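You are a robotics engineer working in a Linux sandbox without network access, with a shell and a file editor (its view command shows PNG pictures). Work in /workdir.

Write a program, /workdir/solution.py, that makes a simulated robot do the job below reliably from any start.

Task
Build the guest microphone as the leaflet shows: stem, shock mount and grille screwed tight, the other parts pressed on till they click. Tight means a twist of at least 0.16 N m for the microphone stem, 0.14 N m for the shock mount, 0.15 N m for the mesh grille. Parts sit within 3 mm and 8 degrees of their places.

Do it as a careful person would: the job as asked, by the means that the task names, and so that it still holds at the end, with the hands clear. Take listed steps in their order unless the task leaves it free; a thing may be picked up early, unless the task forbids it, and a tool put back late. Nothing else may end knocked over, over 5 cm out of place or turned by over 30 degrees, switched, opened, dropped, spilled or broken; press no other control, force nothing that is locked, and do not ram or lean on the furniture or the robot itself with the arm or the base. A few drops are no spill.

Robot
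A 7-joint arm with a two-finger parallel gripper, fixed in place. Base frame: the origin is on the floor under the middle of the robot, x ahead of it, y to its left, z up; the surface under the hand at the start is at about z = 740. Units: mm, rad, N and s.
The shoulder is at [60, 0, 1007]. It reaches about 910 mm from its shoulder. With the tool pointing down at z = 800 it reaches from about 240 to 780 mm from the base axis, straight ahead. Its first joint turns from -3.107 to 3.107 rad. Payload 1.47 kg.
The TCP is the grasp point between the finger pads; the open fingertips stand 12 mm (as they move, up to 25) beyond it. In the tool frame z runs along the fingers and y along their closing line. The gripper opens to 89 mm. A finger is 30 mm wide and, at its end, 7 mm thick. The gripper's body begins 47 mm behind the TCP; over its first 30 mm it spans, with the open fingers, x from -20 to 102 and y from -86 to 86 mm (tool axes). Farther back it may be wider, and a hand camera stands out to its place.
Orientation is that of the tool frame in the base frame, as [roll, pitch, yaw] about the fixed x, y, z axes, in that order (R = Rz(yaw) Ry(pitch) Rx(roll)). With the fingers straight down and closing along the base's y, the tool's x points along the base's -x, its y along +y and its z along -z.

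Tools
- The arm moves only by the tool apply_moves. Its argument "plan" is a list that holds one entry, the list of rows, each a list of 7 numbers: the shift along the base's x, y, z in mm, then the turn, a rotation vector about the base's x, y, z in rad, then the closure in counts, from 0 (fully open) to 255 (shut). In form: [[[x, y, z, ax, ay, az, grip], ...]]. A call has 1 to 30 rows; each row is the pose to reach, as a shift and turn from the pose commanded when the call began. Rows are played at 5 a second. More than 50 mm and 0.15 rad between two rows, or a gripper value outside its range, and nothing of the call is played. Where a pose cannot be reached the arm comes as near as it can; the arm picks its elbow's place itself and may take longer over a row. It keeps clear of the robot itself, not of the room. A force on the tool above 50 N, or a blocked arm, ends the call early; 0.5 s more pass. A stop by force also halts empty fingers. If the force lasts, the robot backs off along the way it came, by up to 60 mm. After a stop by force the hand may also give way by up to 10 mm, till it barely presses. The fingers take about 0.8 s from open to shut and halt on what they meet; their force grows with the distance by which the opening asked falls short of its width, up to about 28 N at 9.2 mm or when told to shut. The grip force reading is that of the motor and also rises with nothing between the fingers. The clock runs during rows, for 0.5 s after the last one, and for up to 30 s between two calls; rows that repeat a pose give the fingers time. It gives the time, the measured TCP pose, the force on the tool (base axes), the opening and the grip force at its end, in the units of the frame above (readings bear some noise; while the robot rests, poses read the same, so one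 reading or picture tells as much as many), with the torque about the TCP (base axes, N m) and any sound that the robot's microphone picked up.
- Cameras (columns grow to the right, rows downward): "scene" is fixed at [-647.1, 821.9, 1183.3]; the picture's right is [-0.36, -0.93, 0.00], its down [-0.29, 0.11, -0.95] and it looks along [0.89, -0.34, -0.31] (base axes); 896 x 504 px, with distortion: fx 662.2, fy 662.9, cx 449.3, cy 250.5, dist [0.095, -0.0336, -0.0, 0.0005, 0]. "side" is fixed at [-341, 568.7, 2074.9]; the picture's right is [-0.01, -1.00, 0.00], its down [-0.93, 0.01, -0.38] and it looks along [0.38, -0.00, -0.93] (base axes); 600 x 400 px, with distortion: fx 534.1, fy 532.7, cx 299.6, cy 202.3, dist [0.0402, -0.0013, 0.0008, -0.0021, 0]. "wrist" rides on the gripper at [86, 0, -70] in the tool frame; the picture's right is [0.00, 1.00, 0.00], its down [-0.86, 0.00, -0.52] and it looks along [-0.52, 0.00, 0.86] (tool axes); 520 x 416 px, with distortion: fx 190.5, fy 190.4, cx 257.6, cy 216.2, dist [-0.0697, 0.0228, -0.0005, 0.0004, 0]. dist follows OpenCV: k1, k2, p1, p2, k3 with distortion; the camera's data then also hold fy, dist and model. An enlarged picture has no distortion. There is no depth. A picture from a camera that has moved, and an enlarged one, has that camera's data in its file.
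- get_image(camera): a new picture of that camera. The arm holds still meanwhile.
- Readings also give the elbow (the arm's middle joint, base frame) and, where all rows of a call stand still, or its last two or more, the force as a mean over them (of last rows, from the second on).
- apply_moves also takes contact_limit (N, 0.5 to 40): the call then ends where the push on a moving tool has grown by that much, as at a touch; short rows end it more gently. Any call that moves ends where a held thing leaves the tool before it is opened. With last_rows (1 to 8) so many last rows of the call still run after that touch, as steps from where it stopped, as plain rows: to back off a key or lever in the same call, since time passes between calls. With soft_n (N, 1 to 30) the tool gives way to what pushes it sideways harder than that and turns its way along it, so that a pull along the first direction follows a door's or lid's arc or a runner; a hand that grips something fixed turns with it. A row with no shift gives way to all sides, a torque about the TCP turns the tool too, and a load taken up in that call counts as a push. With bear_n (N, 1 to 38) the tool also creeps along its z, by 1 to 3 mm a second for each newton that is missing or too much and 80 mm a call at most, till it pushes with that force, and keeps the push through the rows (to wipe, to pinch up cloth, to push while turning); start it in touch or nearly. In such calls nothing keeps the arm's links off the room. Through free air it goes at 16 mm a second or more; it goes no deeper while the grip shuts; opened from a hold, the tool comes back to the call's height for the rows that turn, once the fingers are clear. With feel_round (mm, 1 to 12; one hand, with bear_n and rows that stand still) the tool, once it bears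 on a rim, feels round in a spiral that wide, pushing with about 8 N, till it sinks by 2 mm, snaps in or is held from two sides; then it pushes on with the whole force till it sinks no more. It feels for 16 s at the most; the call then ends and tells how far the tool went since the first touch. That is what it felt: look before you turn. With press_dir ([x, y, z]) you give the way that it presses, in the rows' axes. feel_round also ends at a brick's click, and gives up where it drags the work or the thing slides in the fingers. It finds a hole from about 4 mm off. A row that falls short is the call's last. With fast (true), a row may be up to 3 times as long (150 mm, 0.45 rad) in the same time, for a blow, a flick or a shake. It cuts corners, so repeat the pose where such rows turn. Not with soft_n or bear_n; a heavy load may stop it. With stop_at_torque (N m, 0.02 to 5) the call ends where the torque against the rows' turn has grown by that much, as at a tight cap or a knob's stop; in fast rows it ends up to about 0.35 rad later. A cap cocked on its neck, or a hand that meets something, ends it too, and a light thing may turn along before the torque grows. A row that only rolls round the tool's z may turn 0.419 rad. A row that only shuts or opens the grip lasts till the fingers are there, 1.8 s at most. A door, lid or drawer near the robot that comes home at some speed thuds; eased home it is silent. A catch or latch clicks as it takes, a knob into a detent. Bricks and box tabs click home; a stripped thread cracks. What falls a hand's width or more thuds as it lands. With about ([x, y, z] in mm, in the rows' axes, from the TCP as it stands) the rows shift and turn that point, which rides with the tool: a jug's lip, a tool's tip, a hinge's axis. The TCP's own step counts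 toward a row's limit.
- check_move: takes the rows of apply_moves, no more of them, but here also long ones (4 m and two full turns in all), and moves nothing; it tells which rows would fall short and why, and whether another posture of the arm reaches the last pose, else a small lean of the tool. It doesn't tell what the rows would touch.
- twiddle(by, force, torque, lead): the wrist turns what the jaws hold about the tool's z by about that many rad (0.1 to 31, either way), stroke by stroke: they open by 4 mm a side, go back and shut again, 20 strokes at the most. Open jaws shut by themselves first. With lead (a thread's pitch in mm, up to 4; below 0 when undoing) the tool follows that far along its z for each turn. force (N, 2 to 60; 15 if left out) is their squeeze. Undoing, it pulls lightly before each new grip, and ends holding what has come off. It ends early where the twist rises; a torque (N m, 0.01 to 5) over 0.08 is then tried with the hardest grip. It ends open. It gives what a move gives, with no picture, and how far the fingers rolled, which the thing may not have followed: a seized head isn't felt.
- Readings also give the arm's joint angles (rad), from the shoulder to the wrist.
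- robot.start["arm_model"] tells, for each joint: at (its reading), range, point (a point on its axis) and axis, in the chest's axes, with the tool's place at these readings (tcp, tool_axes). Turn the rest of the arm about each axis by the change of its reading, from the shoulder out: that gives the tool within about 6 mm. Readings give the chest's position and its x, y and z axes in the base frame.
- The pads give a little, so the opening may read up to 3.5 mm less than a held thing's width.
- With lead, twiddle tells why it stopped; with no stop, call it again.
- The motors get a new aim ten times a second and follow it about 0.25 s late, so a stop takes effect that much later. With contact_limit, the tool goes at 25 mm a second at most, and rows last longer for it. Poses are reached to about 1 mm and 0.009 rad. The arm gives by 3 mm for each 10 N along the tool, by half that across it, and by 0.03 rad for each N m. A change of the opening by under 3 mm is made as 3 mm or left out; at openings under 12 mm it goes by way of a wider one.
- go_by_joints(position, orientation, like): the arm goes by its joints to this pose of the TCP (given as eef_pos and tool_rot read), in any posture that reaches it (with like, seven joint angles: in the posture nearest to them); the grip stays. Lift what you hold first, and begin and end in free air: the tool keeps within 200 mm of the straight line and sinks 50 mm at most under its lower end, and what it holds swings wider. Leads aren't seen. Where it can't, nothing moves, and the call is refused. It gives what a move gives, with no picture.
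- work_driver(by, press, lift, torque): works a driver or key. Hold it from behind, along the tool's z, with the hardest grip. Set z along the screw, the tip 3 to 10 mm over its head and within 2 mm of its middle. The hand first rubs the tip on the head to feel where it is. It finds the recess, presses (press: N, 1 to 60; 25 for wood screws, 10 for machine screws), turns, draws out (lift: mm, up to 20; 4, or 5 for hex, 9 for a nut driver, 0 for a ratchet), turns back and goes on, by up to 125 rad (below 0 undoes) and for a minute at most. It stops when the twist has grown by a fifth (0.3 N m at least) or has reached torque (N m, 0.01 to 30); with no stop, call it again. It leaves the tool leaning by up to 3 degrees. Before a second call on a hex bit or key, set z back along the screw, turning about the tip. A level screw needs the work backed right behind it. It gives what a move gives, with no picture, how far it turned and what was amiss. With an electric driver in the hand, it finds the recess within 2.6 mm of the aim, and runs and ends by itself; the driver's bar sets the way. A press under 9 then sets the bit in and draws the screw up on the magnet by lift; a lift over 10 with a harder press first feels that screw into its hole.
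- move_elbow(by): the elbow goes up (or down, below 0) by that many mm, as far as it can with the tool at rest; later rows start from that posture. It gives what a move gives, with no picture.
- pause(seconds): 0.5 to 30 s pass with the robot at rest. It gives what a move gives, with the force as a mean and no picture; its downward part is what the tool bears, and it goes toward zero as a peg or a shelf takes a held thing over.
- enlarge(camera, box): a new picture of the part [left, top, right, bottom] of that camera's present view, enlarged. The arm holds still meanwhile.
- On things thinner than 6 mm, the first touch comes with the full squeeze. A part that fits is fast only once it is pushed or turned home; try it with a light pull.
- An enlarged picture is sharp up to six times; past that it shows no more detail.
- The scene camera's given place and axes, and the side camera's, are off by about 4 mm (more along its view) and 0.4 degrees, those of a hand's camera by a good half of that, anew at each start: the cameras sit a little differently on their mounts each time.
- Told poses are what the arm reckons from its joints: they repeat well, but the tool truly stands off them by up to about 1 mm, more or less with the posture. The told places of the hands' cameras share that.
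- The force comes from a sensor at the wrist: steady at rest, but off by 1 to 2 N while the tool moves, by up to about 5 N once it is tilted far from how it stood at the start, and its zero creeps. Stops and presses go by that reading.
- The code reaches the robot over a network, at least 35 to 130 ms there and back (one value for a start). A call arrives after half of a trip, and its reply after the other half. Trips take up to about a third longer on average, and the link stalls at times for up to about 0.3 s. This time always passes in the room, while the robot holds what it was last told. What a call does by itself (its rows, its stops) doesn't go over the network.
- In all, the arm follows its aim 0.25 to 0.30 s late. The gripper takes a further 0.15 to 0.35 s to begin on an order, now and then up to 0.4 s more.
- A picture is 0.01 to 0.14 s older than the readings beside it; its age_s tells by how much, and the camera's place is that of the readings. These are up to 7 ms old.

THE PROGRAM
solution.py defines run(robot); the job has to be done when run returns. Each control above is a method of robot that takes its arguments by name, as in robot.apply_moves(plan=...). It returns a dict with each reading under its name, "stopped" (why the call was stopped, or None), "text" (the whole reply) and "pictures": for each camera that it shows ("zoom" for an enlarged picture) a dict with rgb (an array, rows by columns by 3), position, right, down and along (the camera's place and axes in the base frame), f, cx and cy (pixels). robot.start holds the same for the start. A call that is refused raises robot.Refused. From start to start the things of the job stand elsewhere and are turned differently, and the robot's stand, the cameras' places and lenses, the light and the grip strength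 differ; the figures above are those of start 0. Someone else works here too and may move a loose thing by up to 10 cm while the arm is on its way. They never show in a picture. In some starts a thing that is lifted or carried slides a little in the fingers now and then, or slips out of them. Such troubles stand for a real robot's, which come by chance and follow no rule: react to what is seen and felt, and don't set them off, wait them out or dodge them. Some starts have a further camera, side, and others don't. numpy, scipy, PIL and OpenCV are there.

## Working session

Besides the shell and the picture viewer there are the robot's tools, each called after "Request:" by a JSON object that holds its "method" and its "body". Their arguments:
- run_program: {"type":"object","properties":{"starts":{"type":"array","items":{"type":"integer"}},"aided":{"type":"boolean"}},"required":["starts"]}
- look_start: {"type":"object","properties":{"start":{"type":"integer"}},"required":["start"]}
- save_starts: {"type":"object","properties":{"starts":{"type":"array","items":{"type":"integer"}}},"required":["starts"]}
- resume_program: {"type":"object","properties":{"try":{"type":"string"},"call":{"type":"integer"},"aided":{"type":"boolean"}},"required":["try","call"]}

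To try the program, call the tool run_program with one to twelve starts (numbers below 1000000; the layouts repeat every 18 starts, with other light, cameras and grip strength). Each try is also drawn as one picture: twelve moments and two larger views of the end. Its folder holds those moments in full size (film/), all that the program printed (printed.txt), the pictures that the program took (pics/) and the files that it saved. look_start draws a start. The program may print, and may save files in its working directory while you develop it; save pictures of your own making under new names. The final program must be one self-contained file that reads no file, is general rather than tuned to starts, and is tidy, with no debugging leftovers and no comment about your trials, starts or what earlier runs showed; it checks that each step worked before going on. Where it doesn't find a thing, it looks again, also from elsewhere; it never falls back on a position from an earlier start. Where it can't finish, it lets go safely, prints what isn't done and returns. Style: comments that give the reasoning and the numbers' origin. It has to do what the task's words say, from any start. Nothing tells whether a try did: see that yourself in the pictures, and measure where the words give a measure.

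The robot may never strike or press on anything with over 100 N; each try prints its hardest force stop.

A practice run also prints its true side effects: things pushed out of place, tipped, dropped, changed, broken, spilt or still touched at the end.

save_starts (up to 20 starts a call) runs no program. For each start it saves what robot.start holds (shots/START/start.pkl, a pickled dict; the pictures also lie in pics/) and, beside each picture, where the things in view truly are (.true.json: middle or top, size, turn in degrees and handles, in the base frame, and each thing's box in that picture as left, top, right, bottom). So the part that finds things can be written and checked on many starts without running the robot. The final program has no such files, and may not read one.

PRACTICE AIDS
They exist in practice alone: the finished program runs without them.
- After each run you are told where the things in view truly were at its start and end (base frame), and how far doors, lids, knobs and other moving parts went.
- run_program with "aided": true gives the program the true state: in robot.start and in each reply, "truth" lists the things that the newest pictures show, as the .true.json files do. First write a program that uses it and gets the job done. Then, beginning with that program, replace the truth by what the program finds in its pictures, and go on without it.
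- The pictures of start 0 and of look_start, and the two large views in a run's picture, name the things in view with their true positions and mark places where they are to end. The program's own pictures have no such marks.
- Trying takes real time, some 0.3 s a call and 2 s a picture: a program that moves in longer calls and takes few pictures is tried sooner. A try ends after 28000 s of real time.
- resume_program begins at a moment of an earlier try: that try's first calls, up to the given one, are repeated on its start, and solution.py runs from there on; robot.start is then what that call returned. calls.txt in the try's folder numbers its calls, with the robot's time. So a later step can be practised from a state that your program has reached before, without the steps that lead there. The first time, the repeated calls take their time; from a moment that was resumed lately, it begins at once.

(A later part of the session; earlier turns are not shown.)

```bash
cd /workdir; cat harness.py; cat lg.sh; cat ed.py; cat exp.sh; ls runs | tail -20; df -h /workdir | tail -1; free -m
```

```text
# development wrapper: logs calls, fits and truth
import time as _t, traceback as _tb, os as _os, pickle as _pk
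_log=open('log.txt','w',buffering=1); _truth={}; _B=[None]; _n=[0]; _last=[None]; _views=[]
np.set_printoptions(precision=2,suppress=True,linewidth=200)
def L(*a): print(*a,file=_log)
class _Proxy:
    def __init__(s,r):
        s._r=r; s.start=r.start; s.Refused=r.Refused; s._note(r.start)
    def _note(s,r):
        for t in r.get('truth') or []:
            o=_truth.get(t['name']); _truth[t['name']]=t
            if o and np.linalg.norm(np.subtract(o['centre'],t['centre']))>8 and not(_B[0] and _B[0].arm.held and _B[0].arm.held.name==t['name']): L(f"  TRUTH {t['name']} {o['centre']} -> {t['centre']} tilt {t['tilt']} at #{_n[0]}")
    def __getattr__(s,name):
        f=getattr(s._r,name)
        def g(**k):
            _n[0]+=1
            try: r=f(**k)
            except Exception as e: L(f'  #{_n[0]} {name} REFUSED {e}'); raise
            s._note(r)
            if name in('apply_moves','move_elbow'):
                rows=k.get('plan',[[[0]]])[0]; o={a:b for a,b in k.items() if a not in('plan','press_dir')}
                L(f"  #{_n[0]} t={r['time_s']} n={len(rows)} {np.array(rows[-1])} {o or ''} -> {r['eef_pos']} w={r['gripper_width']} F={r['force']} Mz={r['moment'][2]} q={np.array(r['joint angles'])} {r.get('heard') or ''} {(r['stopped'] or '')[:90]}")
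            elif name=='check_move':
                if 'every row' not in r['text']: L(f'  #{_n[0]} check {r["text"][:200]}')
            elif name=='enlarge': _last[0]=r['pictures']['zoom']['rgb']
            return r
        return g
def _err(t):
    tr=_truth.get(t.name)
    if t is None: return 'none'
    if t.pose is None: return f'{t.name} None'
    s=f'{t.name} c={t.centre.round(1)} tilt={np.degrees(tilt_of(t.pose)):.1f}'
    if tr: s+=f" err={(t.centre-tr['centre']).round(1)} true tilt={tr['tilt']}"
    if t.name in('microphone foot','pop screen'): s+=f" yaw={np.degrees(heading_of(t.pose)):.1f}/{tr and tr['yaw']}"
    return s
def _draw(view,things,tag):
    im=(255*(view.rgb[:,:,::-1]/255)**0.75).astype(np.uint8).copy()
    im[~np.isfinite(view.logs[...,0])]//=2
    for t in things:
        if t.pose is None: continue
        c=visible_edges(t,view,[o for o in _B[0].room.known() if o.name!=t.name])
        for u in view.pixels(carry(t.pose,t.shape.edges[c])):
            if np.abs(u).max()<5000: cv2.circle(im,tuple((u*8).round().astype(int)),6,(0,0,255),-1,cv2.LINE_AA,3)
    _os.makedirs('o',exist_ok=True); cv2.imwrite(f'o/{view.n:04d}_{tag}.jpg',im)
def _wrap(cls,name,after=None,before=True):
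    f=getattr(cls,name)
    def g(self,*a,**k):
        if before: L(f"{name} {a[0].name if a and hasattr(a[0],'name') else ''} cpu={_t.process_time():.0f}")
        try: r=f(self,*a,**k)
        except Setback as e:
            if before: L(f'SETBACK in {name}: {e}')
            raise
        if after: after(self,r,*a,**k)
        return r
    setattr(cls,name,g)
_sup=[0]; _sups=[]; _fe=fit_edges
def fit_edges(*a,**k):
    r=_fe(*a,**k); _sup[0]=r[0]; _sups.append(r[0]); return r
_merit=[0,0]
def _a(s,r,*a): r.rgb=_last[0]; r.n=_n[0]; _views.append(r); del _views[:-12]
_wrap(Eyes,'take',_a,False)
def _a(s,r,*a): _merit[1]=_merit[0]; _merit[0]=r[0]
_wrap(Search,'best',_a,False)
def _a(s,r,t,*a):
    t=copy(t); t.pose=r
    if t.name=='microphone foot': t.shape=FOOT_SHAPE
    L(f'  spot {_merit[0]:.2f} {_merit[1]:.2f}',_err(t))
_wrap(Eyes,'spot',_a,False)
def _a(s,r):
    for t in s.room.known(): L('  =',_err(t))
    L('  correction',step_between(np.eye(4),s.correction)*[1,1,1,1e3,1e3,1e3])
    for v in _views[-12:]: _draw(v,s.room.known(),'survey')
    cv2.imwrite(f'o/{_n[0]:04d}_clutter.jpg',(s.room.clutter.clip(0,60)*4).astype(np.uint8))
_wrap(Eyes,'survey',_a)
def _a(s,r,*a): L('  calibrate supports',np.array(_sups[-10:]))
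_wrap(Eyes,'calibrate',_a)
def _a(s,r,t):
    L(f'  inspect {r} {_merit[0]:.2f}',_err(t))
    for v in _views[-3:]: _draw(v,[t],'inspect')
_wrap(Eyes,'inspect',_a)
def _a(s,r,t,v):
    L('  on_seat',r is not None,np.array(_sups[-12:]))
_wrap(Eyes,'find_on_seat',_a,False)
def _a(s,r,t,v,*a,**k): L(f'  check {r} {_sup[0]:.2f} pic {v.n}',_err(t)); _draw(v,[t]+([s.arm.held] if s.arm.held else []),'check')
_wrap(Eyes,'check',_a,False)
_ch=Eyes.check_hold
def _g(s,vs):
    h=s.arm.hold; p=s.arm.held; del _sups[:]; r=_ch(s,vs); tr=_truth.get(p.name)
    L(f'  hold {r} H0={_sups[0]:.2f} H1={np.nanmax(_sups[1:]):.2f} pic {vs[0].n} moved {step_between(h,s.arm.hold)*[1,1,1,57,57,57]}',_err(p),'tool err',tr and ((p.centre-tr['centre'])@s.arm.tool[:3,:3]).round(1))
    for v in vs: _draw(v,[p],'hold')
    _pk.dump(dict(name=p.name,hold=h,tool=s.arm.tool,opening=s.arm.opening,truth=tr,views=[(cv2.imencode('.jpg',v.rgb,[1,97])[1],v.frame,v.focal,v.middle) for v in vs]),open(f'o/{vs[0].n:04d}_hold.pkl','wb'))
    return r
Eyes.check_hold=_g
def _a(s,r,p): L(f'  approach slant={180-np.degrees(tilt_of(r[1])):.0f} lean={180-np.degrees(tilt_of(r[0])):.0f} hold={place_of(r[1])}')
_wrap(Builder,'approach',_a)
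def _a(s,r,p): L(f'  inserted over_seat={s.over_seat(p):.1f}')
_wrap(Builder,'insert',_a)
for _m in ('pick','park','screw','press','back_off','advance','retire'): _wrap(Builder,_m)
def _a(s,r,*a): _B[0]=s
_wrap(Builder,'__init__',_a,False)
_run=run
def run(robot):
    t0=_t.time()
    try: _run(_Proxy(robot))
    except Exception: L(_tb.format_exc()); print('CRASH',_tb.format_exc()[-300:])
    L(f'END calls={_n[0]} real={_t.time()-t0:.0f} cpu={_t.process_time():.0f}')
#!/bin/bash
# lg.sh run start-pattern nlines [occurrence]
awk -v p="$2" -v n="$3" -v o="${4:-1}" '$0~p{c++; if(c==o) f=1} f{print; if(++k>=n) exit}' /workdir/runs/$1/log.txt | sed -E 's/ q=\[[^]]*\]//; s/ +/ /g; s/; the commanded.*//; s/the force on the tool changed by as much as was asked/TOUCH/; s/\[ /[/g; s/\. / /g; s/-0 /0 /g; s/microphone //g' | cut -c1-${W:-190}
def edit(p,*pairs):
    p='/workdir/'+p; s=open(p).read()
    for a,b in pairs:
        assert s.count(a)==1,(p,a,s.count(a))
        s=s.replace(a,b)
    open(p,'w').write(s)
def between(p,a,b,new):
    p='/workdir/'+p; s=open(p).read(); i=s.index(a); j=s.index(b,i) if b else len(s)
    open(p,'w').write(s[:i]+new+s[j:])
#!/bin/bash
cd /workdir; cat src/[a-z]_*.py $1 > solution.py; python -m py_compile solution.py
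026_start0
027_start0
028_start37
028_start42
028_start44
028_start45
028_start46
028_start48
029_start49
029_start50
029_start51
029_start52
029_start53
029_start54
029_start56
029_start57
029_start58
029_start59
029_start61
029_start65
/dev/vda        252G  2.9G   79G   4% /
               total        used        free      shared  buff/cache   available
Mem:            3984         332        3477          13         401        3652
Swap:              0           0           0
```

Request:
{"method": "run_program", "body": {"starts": [39,40,41,43,47,51,53], "aided": true}}

```text
start 39: the program ran to its end; ended at 574 s after 392 calls; force stops 0; side effects: none; picture: runs/030_start39/film.png
truly, at the start (base frame, mm): microphone stem middle [396.0, 270.0, 759.0], turned 80.0 degrees; shock mount middle [576.0, 239.0, 762.0], turned 143.0 degrees; microphone body middle [305.0, -65.0, 767.0], turned 132.0 degrees; microphone capsule middle [406.0, 21.0, 757.0], turned -45.0 degrees; mesh grille middle [539.0, -133.0, 769.0], turned -156.0 degrees; foam cover middle [374.0, -149.0, 775.0], turned 165.0 degrees; pop screen middle [475.0, 370.0, 857.0], turned -90.0 degrees; microphone foot middle [465.0, 130.0, 763.0], turned -90.0 degrees; green work board middle [425.0, 130.0, 751.0], turned -90.0 degrees
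truly, at the end (base frame, mm): microphone stem middle [464.0, 102.0, 799.0], turned -49.0 degrees; shock mount middle [464.0, 102.0, 846.0], turned 136.0 degrees; microphone body middle [464.0, 102.0, 890.0], turned -123.0 degrees; microphone capsule middle [464.0, 102.0, 940.0], turned -39.0 degrees; mesh grille middle [464.0, 102.0, 945.0], turned -110.0 degrees; foam cover middle [464.0, 102.0, 954.0], turned -157.0 degrees; pop screen middle [464.0, 178.0, 876.0], turned -91.0 degrees; microphone foot middle [464.0, 130.0, 763.0], turned -90.0 degrees; green work board middle [425.0, 130.0, 751.0], turned -90.0 degrees; guest microphone leaflet middle [748.0, 149.0, 873.0], turned -85.0 degrees
The microphone is built.

start 40: the program ran to its end; ended at 708 s after 448 calls; force stops 0; side effects: none; picture: runs/030_start40/film.png
truly, at the start (base frame, mm): microphone stem middle [394.0, 494.0, 759.0], turned 27.0 degrees; shock mount middle [320.0, 505.0, 768.0], turned -105.0 degrees; microphone body middle [526.0, 117.0, 767.0], turned 13.0 degrees; microphone capsule middle [564.0, 336.0, 754.0], turned 123.0 degrees; mesh grille middle [331.0, 70.0, 769.0], turned 84.0 degrees; foam cover middle [291.0, -9.0, 773.0], turned -53.0 degrees; pop screen middle [475.0, 520.0, 857.0], turned -90.0 degrees; green work board middle [425.0, 280.0, 751.0], turned -90.0 degrees; microphone foot middle [465.0, 280.0, 763.0], turned -90.0 degrees
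truly, at the end (base frame, mm): microphone stem middle [465.0, 252.0, 799.0], turned 126.0 degrees; shock mount middle [465.0, 252.0, 846.0], turned -128.0 degrees; microphone body middle [465.0, 252.0, 890.0], turned 114.0 degrees; microphone capsule middle [465.0, 252.0, 940.0], turned 123.0 degrees; mesh grille middle [465.0, 252.0, 945.0], turned 125.0 degrees; foam cover middle [465.0, 252.0, 954.0], turned 24.0 degrees; pop screen middle [465.0, 328.0, 876.0], turned -90.0 degrees; microphone foot middle [465.0, 280.0, 763.0], turned -90.0 degrees; green work board middle [425.0, 280.0, 751.0], turned -90.0 degrees; guest microphone leaflet middle [760.0, 305.0, 873.0], turned -77.0 degrees
The microphone is built.

start 41: the program ran to its end; ended at 670 s after 447 calls; force stops 0; side effects: none; picture: runs/030_start41/film.png
truly, at the start (base frame, mm): microphone stem middle [186.0, 542.0, 759.0], turned 117.0 degrees; shock mount middle [262.0, 687.0, 762.0], turned -179.0 degrees; microphone body middle [414.0, 340.0, 767.0], turned 112.0 degrees; microphone capsule middle [308.0, 359.0, 757.0], turned 145.0 degrees; mesh grille middle [528.0, 429.0, 763.0], turned -42.0 degrees; foam cover middle [346.0, 192.0, 773.0], turned 68.0 degrees; pop screen middle [145.0, 668.0, 857.0], turned -45.0 degrees
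truly, at the end (base frame, mm): microphone stem middle [328.0, 468.0, 799.0], turned -156.0 degrees; shock mount middle [328.0, 468.0, 846.0], turned 155.0 degrees; microphone body middle [328.0, 468.0, 890.0], turned -20.0 degrees; microphone capsule middle [328.0, 468.0, 940.0], turned 137.0 degrees; mesh grille middle [328.0, 468.0, 945.0], turned -23.0 degrees; foam cover middle [328.0, 468.0, 954.0], turned 101.0 degrees; pop screen middle [276.0, 523.0, 876.0], turned -45.0 degrees; microphone foot middle [309.0, 489.0, 763.0], turned -46.0 degrees; green work board middle [280.0, 463.0, 751.0], turned -45.0 degrees; guest microphone leaflet middle [507.0, 683.0, 873.0], turned -49.0 degrees
The microphone is built.

start 43: the program ran to its end; ended at 767 s after 494 calls; force stops 0; side effects: none; picture: runs/030_start43/film.png
truly, at the start (base frame, mm): microphone stem middle [54.0, 640.0, 759.0], turned -18.0 degrees; shock mount middle [138.0, 675.0, 768.0], turned -45.0 degrees; microphone body middle [126.0, 432.0, 767.0], turned -24.0 degrees; microphone capsule middle [322.0, 463.0, 757.0], turned 2.0 degrees; mesh grille middle [446.0, 374.0, 769.0], turned 105.0 degrees; foam cover middle [303.0, 350.0, 775.0], turned -60.0 degrees; pop screen middle [74.0, 739.0, 857.0], turned -45.0 degrees
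truly, at the end (base frame, mm): microphone stem middle [257.0, 541.0, 799.0], turned 170.0 degrees; shock mount middle [257.0, 541.0, 846.0], turned -73.0 degrees; microphone body middle [257.0, 541.0, 890.0], turned -67.0 degrees; microphone capsule middle [257.0, 541.0, 940.0], turned 28.0 degrees; mesh grille middle [257.0, 541.0, 945.0], turned 153.0 degrees; foam cover middle [257.0, 541.0, 954.0], turned -54.0 degrees; pop screen middle [204.0, 596.0, 876.0], turned -46.0 degrees; microphone foot middle [237.0, 561.0, 763.0], turned -46.0 degrees; green work board middle [209.0, 534.0, 751.0], turned -45.0 degrees; guest microphone leaflet middle [416.0, 772.0, 873.0], turned -51.0 degrees
The microphone is built.

start 47: the program ran to its end; ended at 647 s after 403 calls; force stops 0; side effects: none; picture: runs/030_start47/film.png
truly, at the start (base frame, mm): microphone stem middle [366.0, 98.0, 759.0], turned 115.0 degrees; shock mount middle [325.0, 308.0, 768.0], turned 18.0 degrees; microphone body middle [438.0, -56.0, 767.0], turned -46.0 degrees; microphone capsule middle [302.0, 102.0, 757.0], turned 140.0 degrees; mesh grille middle [528.0, -114.0, 769.0], turned -18.0 degrees; foam cover middle [400.0, -174.0, 775.0], turned 100.0 degrees; pop screen middle [475.0, 320.0, 857.0], turned -90.0 degrees; microphone foot middle [465.0, 80.0, 763.0], turned -90.0 degrees; green work board middle [425.0, 80.0, 751.0], turned -90.0 degrees; guest microphone leaflet middle [711.0, 100.0, 873.0], turned -79.0 degrees
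truly, at the end (base frame, mm): microphone stem middle [465.0, 52.0, 799.0], turned -52.0 degrees; shock mount middle [465.0, 52.0, 846.0], turned -18.0 degrees; microphone body middle [465.0, 52.0, 890.0], turned 133.0 degrees; microphone capsule middle [465.0, 52.0, 940.0], turned 110.0 degrees; mesh grille middle [465.0, 52.0, 945.0], turned 19.0 degrees; foam cover middle [465.0, 52.0, 954.0], turned 119.0 degrees; pop screen middle [465.0, 128.0, 876.0], turned -90.0 degrees; microphone foot middle [465.0, 80.0, 763.0], turned -90.0 degrees; green work board middle [425.0, 80.0, 751.0], turned -90.0 degrees; guest microphone leaflet middle [711.0, 100.0, 873.0], turned -79.0 degrees
The microphone is built.

start 51: the program ran to its end; ended at 2116 s after 1369 calls; force stops 0; side effects: none; picture: runs/030_start51/film.png
truly, at the start (base frame, mm): microphone stem middle [218.0, 381.0, 759.0], turned -97.0 degrees; shock mount middle [61.0, 447.0, 768.0], turned -86.0 degrees; microphone body middle [374.0, 328.0, 767.0], turned 42.0 degrees; microphone capsule middle [424.0, 426.0, 757.0], turned 152.0 degrees; mesh grille middle [320.0, 171.0, 769.0], turned 143.0 degrees; foam cover middle [469.0, 380.0, 775.0], turned -129.0 degrees; pop screen middle [110.0, 633.0, 857.0], turned -45.0 degrees; green work board middle [244.0, 428.0, 751.0], turned -45.0 degrees; microphone foot middle [272.0, 456.0, 763.0], turned -45.0 degrees
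truly, at the end (base frame, mm): microphone stem middle [296.0, 433.0, 799.0], turned -155.0 degrees; shock mount middle [296.0, 433.0, 846.0], turned -127.0 degrees; microphone body middle [296.0, 433.0, 890.0], turned -26.0 degrees; microphone capsule middle [296.0, 433.0, 940.0], turned 155.0 degrees; mesh grille middle [296.0, 433.0, 945.0], turned 169.0 degrees; foam cover middle [296.0, 433.0, 954.0], turned -112.0 degrees; pop screen middle [429.0, 406.0, 751.0], turned 45.0 degrees; microphone foot middle [278.0, 454.0, 763.0], turned -49.0 degrees; green work board middle [244.0, 428.0, 751.0], turned -45.0 degrees
shock mount: it is not to be seen on its place
shock mount: it is caught on something
shock mount: it is caught on something
pop screen: it did not go on
pop screen: it did not go on
pop screen: it is nowhere in sight
pop screen: it is nowhere in sight
pop screen: it is nowhere in sight
pop screen: it is nowhere in sight
pop screen: it is nowhere in sight
pop screen: it is nowhere in sight
pop screen: it is nowhere in sight
pop screen: it is nowhere in sight
pop screen: it is nowhere in sight
Stopped: the pop screen could not be put on.
Not done: pop screen.

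start 53: the program ran to its end; ended at 696 s after 446 calls; force stops 0; side effects: none; picture: runs/030_start53/film.png
truly, at the start (base frame, mm): microphone stem middle [70.0, 604.0, 759.0], turned -150.0 degrees; shock mount middle [221.0, 721.0, 766.0], turned -68.0 degrees; microphone body middle [176.0, 434.0, 767.0], turned 119.0 degrees; microphone capsule middle [404.0, 509.0, 757.0], turned 112.0 degrees; mesh grille middle [433.0, 392.0, 769.0], turned -39.0 degrees; foam cover middle [414.0, 203.0, 769.0], turned -58.0 degrees; pop screen middle [110.0, 704.0, 857.0], turned -45.0 degrees; green work board middle [244.0, 499.0, 751.0], turned -45.0 degrees; microphone foot middle [272.0, 527.0, 763.0], turned -45.0 degrees
truly, at the end (base frame, mm): microphone stem middle [292.0, 506.0, 799.0], turned -15.0 degrees; shock mount middle [292.0, 506.0, 846.0], turned -106.0 degrees; microphone body middle [292.0, 506.0, 890.0], turned -39.0 degrees; microphone capsule middle [292.0, 506.0, 940.0], turned 142.0 degrees; mesh grille middle [292.0, 506.0, 945.0], turned 4.0 degrees; foam cover middle [292.0, 506.0, 954.0], turned -21.0 degrees; pop screen middle [239.0, 560.0, 876.0], turned -46.0 degrees; microphone foot middle [272.0, 526.0, 763.0], turned -46.0 degrees; green work board middle [244.0, 498.0, 751.0], turned -45.0 degrees; guest microphone leaflet middle [534.0, 706.0, 873.0], turned -30.0 degrees
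foam cover: the pads no longer feel it
The microphone is built.
```

```bash
cd /workdir; grep -n "SETBACK\|TRUTH\|^advance" runs/030_start51/log.txt | cut -c1-170 | head -60
```

```text
1:advance microphone stem cpu=0
73:advance microphone stem cpu=36
154:advance shock mount cpu=39
232:SETBACK in advance: it is not to be seen on its place
236:advance shock mount cpu=43
255:SETBACK in pick: it is caught on something
256:SETBACK in advance: it is caught on something
261:advance shock mount cpu=45
279:SETBACK in pick: it is caught on something
280:SETBACK in advance: it is caught on something
285:advance shock mount cpu=47
330:advance microphone body cpu=66
374:advance microphone capsule cpu=70
417:advance mesh grille cpu=72
489:advance foam cover cpu=75
522:  TRUTH foam cover [297.0, 433.0, 996.0] -> [296.0, 433.0, 955.0] tilt 0 at #477
536:advance pop screen cpu=77
589:SETBACK in insert: it did not go on
590:SETBACK in advance: it did not go on
594:advance pop screen cpu=81
630:SETBACK in insert: it did not go on
631:SETBACK in advance: it did not go on
635:advance pop screen cpu=82
643:  TRUTH pop screen [441.0, 289.0, 857.0] -> [422.0, 409.0, 775.0] tilt 105 at #589
645:advance pop screen cpu=85
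647:  TRUTH pop screen [422.0, 409.0, 775.0] -> [430.0, 407.0, 754.0] tilt 94 at #590
728:SETBACK in advance: it is nowhere in sight
732:advance pop screen cpu=158
811:SETBACK in advance: it is nowhere in sight
815:advance pop screen cpu=232
891:SETBACK in advance: it is nowhere in sight
895:advance pop screen cpu=308
974:SETBACK in advance: it is nowhere in sight
978:advance pop screen cpu=392
1082:SETBACK in advance: it is nowhere in sight
1086:advance pop screen cpu=488
1168:SETBACK in advance: it is nowhere in sight
1172:advance pop screen cpu=565
1250:SETBACK in advance: it is nowhere in sight
1254:advance pop screen cpu=625
1340:SETBACK in advance: it is nowhere in sight
1344:advance pop screen cpu=699
1444:SETBACK in advance: it is nowhere in sight
```

View /workdir/runs/030_start51/film.png

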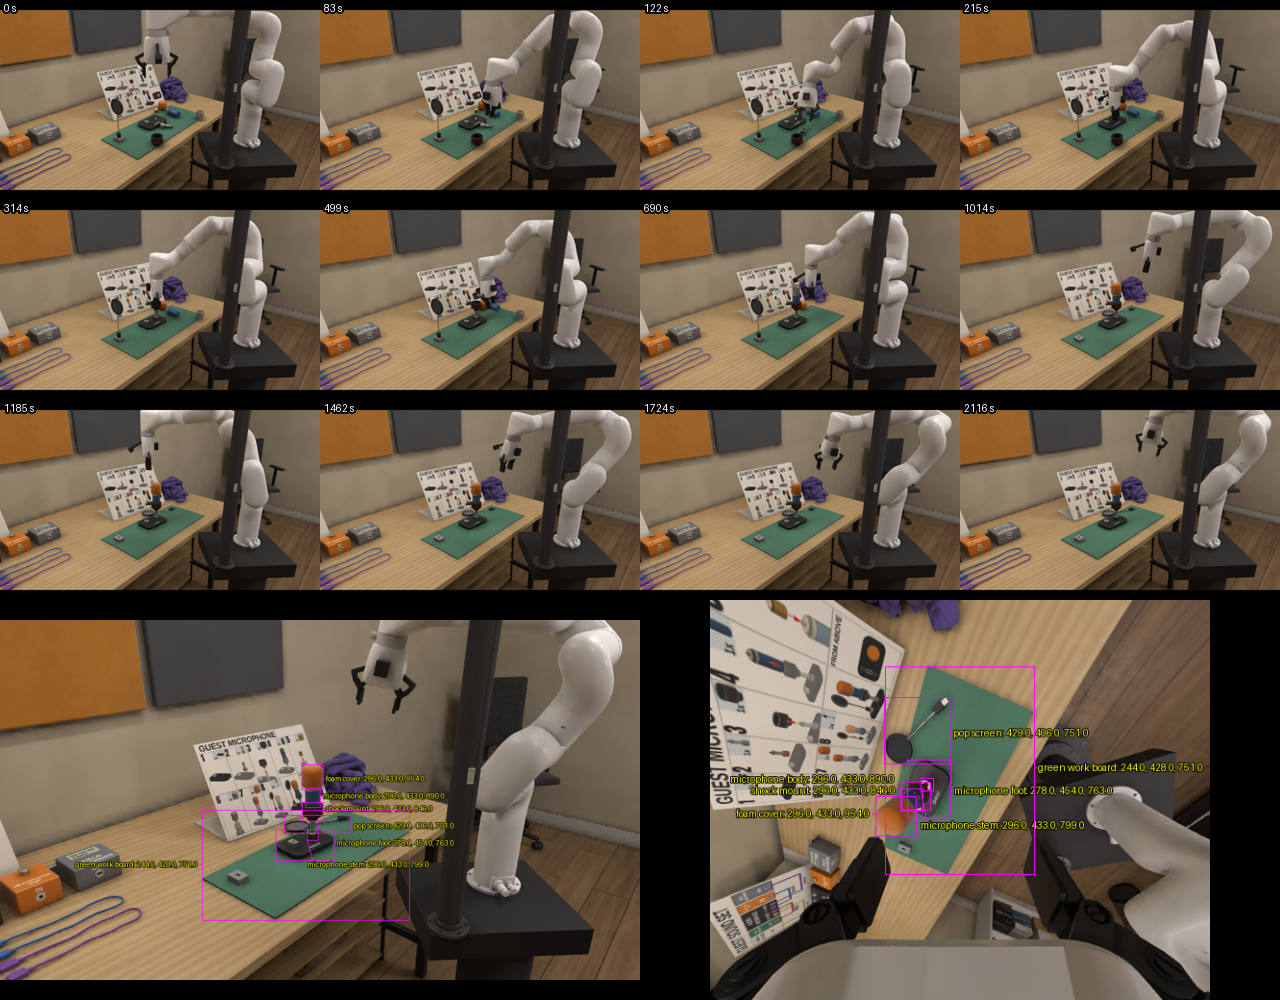

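```bash
cd /workdir; W=210 ./lg.sh 030_start51 "^advance pop" 112
```

```text
advance pop screen cpu=77
inspect pop screen cpu=77
 #490 t=731.0 n=6 [-94.6 35.11 -65.76 0.44 -0.07 -0.01 255 ] -> [202.8, 468.2, 1012.3] w=0.0 F=[0.0, 0.6, 0.0] Mz=-0.02 
 #493 t=734.2 n=12 [-134.77 54.87 35.22 -0.44 -0.16 1.03 255 ] -> [68.1, 523.1, 1047.0] w=0.0 F=[0.1, 0.2, -0.3] Mz=0.0 
 #496 t=737.2 n=11 [158.87 91.59 0.13 0 0 -1.05 255 ] -> [226.8, 614.8, 1047.5] w=0.0 F=[0.0, 0.0, 0.2] Mz=-0.02 
 inspect True 0.87 pop screen c=[110.5 632.2 857.1] tilt=0.4 err=[0.5 -0.8 0.1] true tilt=0 yaw=-45.3/-45.0
pick pop screen cpu=79
approach pop screen cpu=79
 #498 t=740.0 n=1 [0 0 0 0 0 0 186.24] -> [226.8, 614.8, 1047.5] w=24.1 F=[0.0, -0.1, 0.1] Mz=-0.02 
 #500 t=742.4 n=9 [-116.25 18.61 -12.66 -0.01 -0.01 -0.79 186.24] -> [110.6, 633.2, 1034.5] w=24.1 F=[0.1, 0.2, -0.1] Mz=-0.02 
 approach slant=0 lean=0 hold=[0 0 218.77]
 check True 0.87 pic 501 pop screen c=[110.6 632.4 857.1] tilt=0.2 err=[0.6 -0.6 0.1] true tilt=0 yaw=-45.1/-45.0
 #502 t=743.8 n=3 [0.2 -0.24 -9.67 0.01 0.01 0 186.24] -> [111.3, 633.4, 1025.0] w=24.1 F=[0.2, 0.4, 0.3] Mz=-0.01 
 #503 t=746.5 n=3 [-0.57 -0.63 -54.16 0 0 0.01 186.24] {'contact_limit': 3.5} -> [110.3, 632.9, 970.6] w=24.1 F=[0.0, 0.3, -0.1] Mz=-0.01 
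 #504 t=747.7 n=3 [0.42 -0.15 -5.76 0 0 0 186.24] {'contact_limit': 3.5} -> [110.7, 632.4, 964.8] w=24.1 F=[0.0, 0.4, 0.0] Mz=0.0 
 #505 t=749.1 n=1 [0 0 0 0 0 0 255.] -> [110.7, 632.4, 964.8] w=7.6 F=[0.0, 0.4, 0.1] Mz=0.0 
 #506 t=750.5 n=4 [0 0 6 0 0 0 255.] {'contact_limit': 6} -> [110.8, 632.2, 971.2] w=7.6 F=[-0.1, 0.4, -0.7] Mz=-0.02 
 #507 t=752.4 n=2 [-0.1 0.2 33.6 0 0 0 255 ] {'contact_limit': 8} -> [109.9, 632.4, 1003.9] w=7.6 F=[-0.1, 0.2, -0.5] Mz=-0.01 
insert pop screen cpu=79
 #509 t=755.1 n=10 [137.62 -141.53 39.83 0.01 0 -0.08 255 ] -> [248.3, 490.8, 1044.2] w=7.6 F=[-0.3, 0.6, -0.1] Mz=-0.01 
 hold True H0=0.60 H1=0.62 pic 510 moved [4.03 0.28 1.93 0.02 0.05 0.03] pop screen c=[251.6 493 934.5] tilt=0.1 err=[2.6 2 7.5] true tilt=1 yaw=-49.6/-50.0 tool err [3.3 0.2 -7.5]
 check True 0.68 pic 512 foot c=[277.4 452.8 763 ] tilt=0.0 err=[-0.6 -1.2 0 ] true tilt=0 yaw=-49.8/-49.0
 check True 0.81 pic 510 foot c=[278 452.8 763 ] tilt=0.0 err=[0 -1.2 0 ] true tilt=0 yaw=-49.8/-49.0
 #513 t=757.1 n=3 [-4.66 -3.74 -31.55 0 0 0 255 ] -> [243.0, 487.5, 1012.7] w=7.6 F=[-0.1, 0.6, -0.1] Mz=0.01 
 hold True H0=0.66 H1=0.66 pic 514 moved [-0.1 0.14 -0.06 0 0.02 0.01] pop screen c=[246.4 489.6 903.1] tilt=0.1 err=[2.4 1.6 7.1] true tilt=1 yaw=-49.6/-50.0 tool err [2.9 0.4 -7.1]
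 check True 0.83 pic 514 foot c=[277.8 452.7 763 ] tilt=0.0 err=[-0.2 -1.3 0 ] true tilt=0 yaw=-49.8/-49.0
 #516 t=759.0 n=3 [0.43 -0.32 -9.11 0 0 0 255 ] -> [243.3, 487.6, 1008.4] w=7.6 F=[-1.0, -0.6, 7.3] Mz=-0.01 
 #517 t=760.2 n=3 [0.13 -0.42 -4.81 0 0 0 255 ] -> [243.9, 488.1, 1008.0] w=7.6 F=[-1.0, -0.9, 12.6] Mz=-0.01 
 #518 t=761.4 n=18 [-0.47 -0.92 -26.91 0 0 0 255 ] {'contact_limit': 3.5} -> [243.5, 487.9, 1008.1] w=7.6 F=[-0.1, 0.1, 0.9] Mz=0.0 stopped in row 3: TOUCH
 #519 t=762.6 n=3 [-0.47 -0.35 2.02 -0.01 0 0 255 ] -> [243.3, 487.2, 1010.0] w=7.6 F=[0.1, 0.2, -0.5] Mz=0.01 
 #520 t=764.0 n=20 [-0.27 0.35 -28.91 0 0 0 255 ] {'contact_limit': 3.5} -> [243.3, 487.5, 1008.4] w=7.6 F=[0.0, 0.0, 0.3] Mz=0.0 stopped in row 5: TOUCH
 #521 t=765.2 n=3 [0.2 -1.1 1.72 0 0 0 255 ] -> [243.4, 486.4, 1009.8] w=7.6 F=[0.1, 0.5, -0.6] Mz=0.0 
 #522 t=766.6 n=20 [0.1 0 -28.71 0 0.01 0 255 ] {'contact_limit': 3.5} -> [243.5, 486.8, 1008.3] w=7.6 F=[0.0, 0.3, 0.3] Mz=0.0 stopped in row 4: TOUCH
 #523 t=767.8 n=3 [0.51 1.13 1.82 0 0.01 0 255 ] -> [243.5, 487.4, 1010.3] w=7.6 F=[-0.2, 0.0, -0.5] Mz=-0.02 
 #524 t=769.2 n=20 [0.51 0.53 -29.21 -0.01 0 0 255 ] {'contact_limit': 3.5} -> [243.7, 487.4, 1008.2] w=7.6 F=[0.0, 0.2, 0.3] Mz=0.0 stopped in row 4: TOUCH
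 #525 t=770.4 n=3 [-1.35 -0.41 1.92 -0.01 0 0 255 ] -> [242.3, 486.7, 1010.0] w=7.6 F=[0.0, 0.4, -0.4] Mz=-0.01 
 #526 t=771.8 n=20 [0.05 0.29 -28.91 0 0.01 0 255 ] {'contact_limit': 3.5} -> [242.6, 487.1, 1008.2] w=7.6 F=[-0.2, 0.2, 0.3] Mz=0.0 stopped in row 4: TOUCH
 #527 t=773.0 n=3 [1.87 -0.58 1.92 0 0 0 255 ] -> [244.1, 486.0, 1009.7] w=7.6 F=[-0.2, 0.2, -0.4] Mz=-0.01 
 #528 t=774.4 n=20 [0.37 0.52 -28.61 0 0 0 255 ] {'contact_limit': 3.5} -> [243.9, 485.9, 1008.3] w=7.6 F=[-0.3, 0.3, 0.3] Mz=-0.01 stopped in row 4: TOUCH
 #529 t=775.6 n=3 [-0.82 2.58 1.82 0 0 0 255 ] -> [243.7, 489.2, 1009.8] w=7.6 F=[0.0, 0.1, -0.6] Mz=-0.01 
 #530 t=776.8 n=20 [-0.62 -0.72 -28.71 0 0 0 255 ] {'contact_limit': 3.5} -> [243.7, 488.9, 1008.4] w=7.6 F=[0.0, 0.1, 0.2] Mz=-0.01 stopped in row 3: TOUCH
 #531 t=778.0 n=3 [-0.94 -3.01 1.72 0 0 0 255 ] -> [243.0, 485.2, 1010.3] w=7.6 F=[-0.3, 0.5, -0.4] Mz=-0.01 
 #532 t=779.3 n=20 [-0.24 0.69 -29.21 0 0 0 255 ] {'contact_limit': 3.5} -> [243.0, 485.4, 1008.4] w=7.6 F=[-0.1, 0.4, 0.5] Mz=-0.01 stopped in row 4: TOUCH
 #533 t=780.5 n=3 [1.9 2.31 1.72 0 0 0 255 ] -> [244.7, 487.7, 1009.9] w=7.6 F=[0.1, 0.3, -0.4] Mz=0.01 
 #534 t=781.9 n=20 [0.2 0.01 -28.81 0 0 0 255 ] {'contact_limit': 3.5} -> [244.6, 487.9, 1008.6] w=7.6 F=[0.3, 0.3, 0.3] Mz=0.01 stopped in row 4: TOUCH
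 #535 t=783.1 n=3 [-2.69 -0.09 1.52 0 0 0 255 ] -> [242.0, 488.0, 1009.5] w=7.6 F=[-0.1, 0.2, -0.8] Mz=-0.01 
 #536 t=784.5 n=19 [-0.09 -0.19 -28.41 0 0 0 255 ] {'contact_limit': 3.5} -> [242.2, 487.8, 1008.3] w=7.6 F=[-0.1, 0.1, 0.4] Mz=-0.02 stopped in row 4: TOUCH
 #537 t=785.7 n=3 [1.97 -2.2 1.82 0 0 0 255 ] -> [244.0, 485.7, 1010.2] w=7.6 F=[-0.2, 0.5, -0.4] Mz=0.0 
 #538 t=787.1 n=20 [0.17 -0.1 -29.11 0 0 0 255 ] {'contact_limit': 3.5} -> [244.1, 486.1, 1008.3] w=7.6 F=[-0.6, 0.2, 0.6] Mz=0.0 stopped in row 4: TOUCH
 #539 t=788.4 n=3 [-0.12 2.82 1.82 0 0 0 255 ] -> [243.8, 488.8, 1009.7] w=7.6 F=[0.0, 0.3, -0.2] Mz=-0.01 
 #540 t=789.9 n=20 [0.18 0.12 -28.61 0 0 0 255 ] {'contact_limit': 3.5} -> [243.7, 488.6, 1008.4] w=7.6 F=[-0.2, 0.7, 0.7] Mz=0.0 stopped in row 5: TOUCH
 #541 t=791.0 n=3 [-1.91 -2.38 1.72 -0.01 0 0 255 ] -> [241.8, 486.0, 1010.3] w=7.6 F=[0.0, 0.2, -0.7] Mz=0.0 
 #542 t=792.4 n=20 [-0.01 0.22 -29.21 0 -0.01 0 255 ] {'contact_limit': 3.5} -> [242.1, 486.7, 1008.4] w=7.6 F=[-0.5, 0.2, 0.7] Mz=0.0 stopped in row 4: TOUCH
SETBACK in insert: it did not go on
SETBACK in advance: it did not go on
back_off cpu=81
 #543 t=794.0 n=5 [0.04 0.03 6 0 0 0 255 ] {'contact_limit': 6} -> [242.0, 486.1, 1014.5] w=7.6 F=[-0.3, 0.2, -0.6] Mz=-0.02 
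 #544 t=795.9 n=2 [0.38 0.78 33.9 0 0 0 255 ] {'contact_limit': 8} -> [241.9, 486.8, 1048.0] w=7.6 F=[-0.4, 0.1, -0.5] Mz=-0.01 
advance pop screen cpu=81
insert pop screen cpu=81
 #546 t=797.2 n=3 [1.53 0.38 -2.41 0 0 0 255 ] -> [244.3, 487.5, 1045.7] w=7.6 F=[0.0, 0.0, -0.2] Mz=0.0 
 hold True H0=0.55 H1=0.53 pic 547 moved [-1.7 1.04 -0.8 -0.32 0.01 -0.03] pop screen c=[246.3 488.7 936.9] tilt=0.1 err=[2.3 1.7 7.9] true tilt=0 yaw=-49.5/-49.0 tool err [2.9 0.2 -7.9]
 check True 0.67 pic 549 foot c=[277.7 452.7 763 ] tilt=0.0 err=[-0.3 -1.3 0 ] true tilt=0 yaw=-49.8/-49.0
 check True 0.81 pic 547 foot c=[277.8 452.8 763 ] tilt=0.0 err=[-0.2 -1.2 0 ] true tilt=0 yaw=-49.8/-49.0
 #550 t=799.3 n=3 [0.63 0.74 -33.9 0 0 -0.01 255 ] -> [245.0, 487.8, 1011.4] w=7.6 F=[-0.5, 0.2, -0.6] Mz=-0.01 
 hold True H0=0.62 H1=0.68 pic 551 moved [-0.01 0.73 0.2 -0.15 -0.22 0.01] pop screen c=[247.5 489 902.4] tilt=0.3 err=[2.5 1 7.4] true tilt=0 yaw=-50.0/-50.0 tool err [2.5 0.8 -7.4]
 check True 0.82 pic 551 foot c=[278 452.8 763 ] tilt=0.0 err=[0 -1.2 0 ] true tilt=0 yaw=-49.8/-49.0
 #553 t=801.2 n=3 [-0.63 0.09 -8.41 0 0 0 255 ] -> [243.6, 488.8, 1008.2] w=7.6 F=[-0.7, -0.8, 7.9] Mz=-0.01 
 #554 t=802.4 n=3 [0.77 -0.91 -5.21 0 0 0 255 ] -> [244.3, 488.7, 1007.9] w=7.6 F=[-1.0, -0.6, 13.7] Mz=-0.01 
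 #555 t=803.7 n=19 [0.07 -0.81 -27.41 -0.01 0 0 255 ] {'contact_limit': 3.5} -> [244.4, 489.8, 1008.1] w=7.6 F=[-0.2, 0.6, 0.3] Mz=-0.02 stopped in row 4: TOUCH
 #556 t=804.8 n=3 [-0.43 -1.54 2.04 -0.01 0.01 0 255 ] -> [244.1, 486.5, 1009.9] w=7.6 F=[-0.3, 0.2, -0.5] Mz=-0.01 
 #557 t=806.2 n=20 [-0.13 1.76 -29.41 0.01 0 0 255 ] {'contact_limit': 3.5} -> [244.2, 486.7, 1008.3] w=7.6 F=[-0.1, 0.1, 0.2] Mz=0.0 stopped in row 4: TOUCH
 #558 t=807.4 n=3 [0.24 0.41 1.84 0.01 0 0 255 ] -> [244.4, 486.6, 1009.8] w=7.6 F=[-0.1, 0.0, -0.3] Mz=-0.02 
 #559 t=808.8 n=20 [0.04 0.51 -29.31 0 0 0 255 ] {'contact_limit': 3.5} -> [244.4, 487.7, 1008.3] w=7.6 F=[-0.2, -0.2, 0.9] Mz=-0.02 stopped in row 4: TOUCH
 #560 t=810.0 n=3 [0.55 0.94 1.84 0 0 0 255 ] -> [244.8, 488.7, 1009.5] w=7.6 F=[0.1, 0.1, -0.8] Mz=-0.01 
 #561 t=811.2 n=20 [0.15 -0.06 -29.01 0 0 0 255 ] {'contact_limit': 3.5} -> [244.7, 488.2, 1008.3] w=7.6 F=[0.0, 0.2, 0.4] Mz=0.0 stopped in row 3: TOUCH
 #562 t=812.4 n=3 [-1.41 -0.51 1.84 0 0.01 0 255 ] -> [243.1, 487.7, 1010.0] w=7.6 F=[-0.1, 0.4, -0.5] Mz=0.0 
 #563 t=813.8 n=20 [0.19 -0.01 -29.51 0 0 0 255 ] {'contact_limit': 3.5} -> [244.2, 488.4, 1008.2] w=7.6 F=[0.0, 0.2, 0.5] Mz=-0.01 stopped in row 5: TOUCH
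 #564 t=815.0 n=3 [1.21 -1.17 1.94 0 0 0 255 ] -> [245.4, 486.8, 1009.9] w=7.6 F=[-0.2, 0.2, -0.7] Mz=-0.01 
 #565 t=816.5 n=20 [0.01 0.43 -29.41 0 0 0 255 ] {'contact_limit': 3.5} -> [245.2, 486.5, 1008.3] w=7.6 F=[-0.5, 0.0, 0.4] Mz=-0.02 stopped in row 4: TOUCH
 #566 t=817.8 n=3 [-1.18 2.69 1.84 0 0 0 255 ] -> [243.8, 489.5, 1010.5] w=7.6 F=[0.1, 0.1, -0.8] Mz=-0.01 
 #567 t=819.0 n=21 [0.22 -0.31 -30.01 0 0 -0.01 255 ] {'contact_limit': 3.5} -> [243.5, 489.2, 1008.1] w=7.6 F=[-0.1, 0.5, 0.1] Mz=0.0 stopped in row 3: TOUCH
 #568 t=820.2 n=3 [0.2 -2.61 2.04 -0.01 0 -0.01 255 ] -> [244.1, 486.3, 1010.1] w=7.6 F=[0.0, 0.4, -0.5] Mz=-0.01 
 #569 t=821.4 n=20 [-0.4 0.29 -29.61 0 -0.01 0 255 ] {'contact_limit': 3.5} -> [243.8, 486.7, 1008.4] w=7.6 F=[0.0, 0.3, 0.5] Mz=-0.02 stopped in row 3: TOUCH
 #570 t=822.6 n=3 [2.03 1.72 1.74 0 -0.01 0 255 ] -> [246.4, 488.5, 1009.6] w=7.6 F=[-0.3, 0.2, -0.6] Mz=-0.01 
 #571 t=823.8 n=20 [-0.57 -0.08 -29.11 0 0 0 255 ] {'contact_limit': 3.5} -> [246.0, 488.3, 1008.3] w=7.6 F=[-0.2, 0.4, 0.4] Mz=-0.01 stopped in row 3: TOUCH
 #572 t=825.0 n=3 [-3.15 0.22 1.84 0 0 0 255 ] -> [242.3, 488.4, 1010.1] w=7.6 F=[-0.2, 0.0, -0.6] Mz=0.01 
 #573 t=826.4 n=20 [0.55 0.12 -29.61 -0.01 0 0 255 ] {'contact_limit': 3.5} -> [242.3, 488.7, 1008.3] w=7.6 F=[-0.1, 0.3, 0.5] Mz=0.0 stopped in row 4: TOUCH
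 #574 t=827.6 n=3 [2.81 -2.39 1.84 -0.01 0 0 255 ] -> [245.8, 485.9, 1009.6] w=7.6 F=[0.0, 0.3, -0.7] Mz=-0.01 
 #575 t=829.0 n=20 [-0.69 0.41 -29.11 0 0 0 255 ] {'contact_limit': 3.5} -> [245.4, 486.1, 1008.2] w=7.6 F=[0.1, 0.0, 0.3] Mz=0.0 stopped in row 4: TOUCH
 #576 t=830.2 n=3 [-0.48 3.53 1.94 0 0 0 255 ] -> [245.0, 489.8, 1010.5] w=7.6 F=[0.0, 0.2, -0.7] Mz=-0.01 
 #577 t=831.6 n=21 [-0.08 -0.17 -30.01 0 0 0 255 ] {'contact_limit': 3.5} -> [244.8, 490.0, 1008.2] w=7.6 F=[-0.4, 0.3, 0.5] Mz=0.01 stopped in row 4: TOUCH
 #578 t=832.8 n=3 [-2.08 -3.07 1.94 0 0 0 255 ] -> [243.0, 487.1, 1010.0] w=7.6 F=[0.1, 0.7, -0.3] Mz=-0.02 
 #579 t=834.2 n=20 [-0.28 -0.17 -29.51 0 -0.01 -0.01 255 ] {'contact_limit': 3.5} -> [243.4, 486.6, 1008.4] w=7.6 F=[-0.4, 0.3, 0.2] Mz=0.0 stopped in row 4: TOUCH
SETBACK in insert: it did not go on
SETBACK in advance: it did not go on
back_off cpu=82
 #580 t=835.6 n=4 [0.01 0.01 6 0 0 0 255 ] {'contact_limit': 6} -> [243.2, 486.7, 1014.2] w=7.6 F=[-0.3, 0.3, -0.5] Mz=0.0 
 #581 t=837.5 n=2 [0.28 -0.01 34.2 0 0 0 255 ] {'contact_limit': 8} -> [243.2, 486.4, 1048.4] w=7.6 F=[-0.3, 0.2, -0.6] Mz=-0.01 
advance pop screen cpu=82
park pop screen cpu=82
 #583 t=842.8 n=22 [195.86 -201.05 -12.41 0 0 -0.52 255 ] -> [439.2, 285.2, 1035.4] w=7.6 F=[-0.1, 0.2, -0.3] Mz=0.0 
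 hold True H0=0.39 H1=0.67 pic 584 moved [-7.12 -0.43 5.97 0.06 -1.31 -0.01] pop screen c=[438 285.2 920.4] tilt=1.2 err=[1 0.2 1.4] true tilt=1 yaw=-79.6/-80.0 tool err [1 0 -1.4]
 #585 t=846.4 n=3 [1.74 0.26 -3.36 0 -0.02 0 255 ] -> [441.3, 285.9, 1032.7] w=7.6 F=[-0.3, 0.1, -0.4] Mz=0.0 
 #586 t=849.0 n=3 [-0.36 -0.44 -52.66 0 0 0 255 ] {'contact_limit': 3.5} -> [441.1, 285.5, 979.6] w=7.6 F=[0.0, 0.2, -0.5] Mz=0.01 
 #587 t=851.2 n=10 [-0.16 -0.04 -13.56 0 0 0 255 ] {'contact_limit': 3.5} -> [440.7, 285.3, 973.8] w=7.6 F=[-0.1, 0.1, 0.5] Mz=0.0 stopped in row 8: TOUCH
 #588 t=852.4 n=1 [0 0 0 0 0 0 203.43] -> [440.6, 285.3, 973.7] w=17.9 F=[0.0, 0.2, 0.0] Mz=-0.01 
 TRUTH pop screen [441.0, 289.0, 857.0] -> [422.0, 409.0, 775.0] tilt 105 at #589
 #589 t=853.8 n=4 [-2.07 -1.13 69.96 0 0 0 203.43] -> [437.9, 284.6, 1044.0] w=17.9 F=[0.0, 0.8, 0.0] Mz=-0.01 
advance pop screen cpu=85
survey cpu=85
 TRUTH pop screen [422.0, 409.0, 775.0] -> [430.0, 407.0, 754.0] tilt 94 at #590
```

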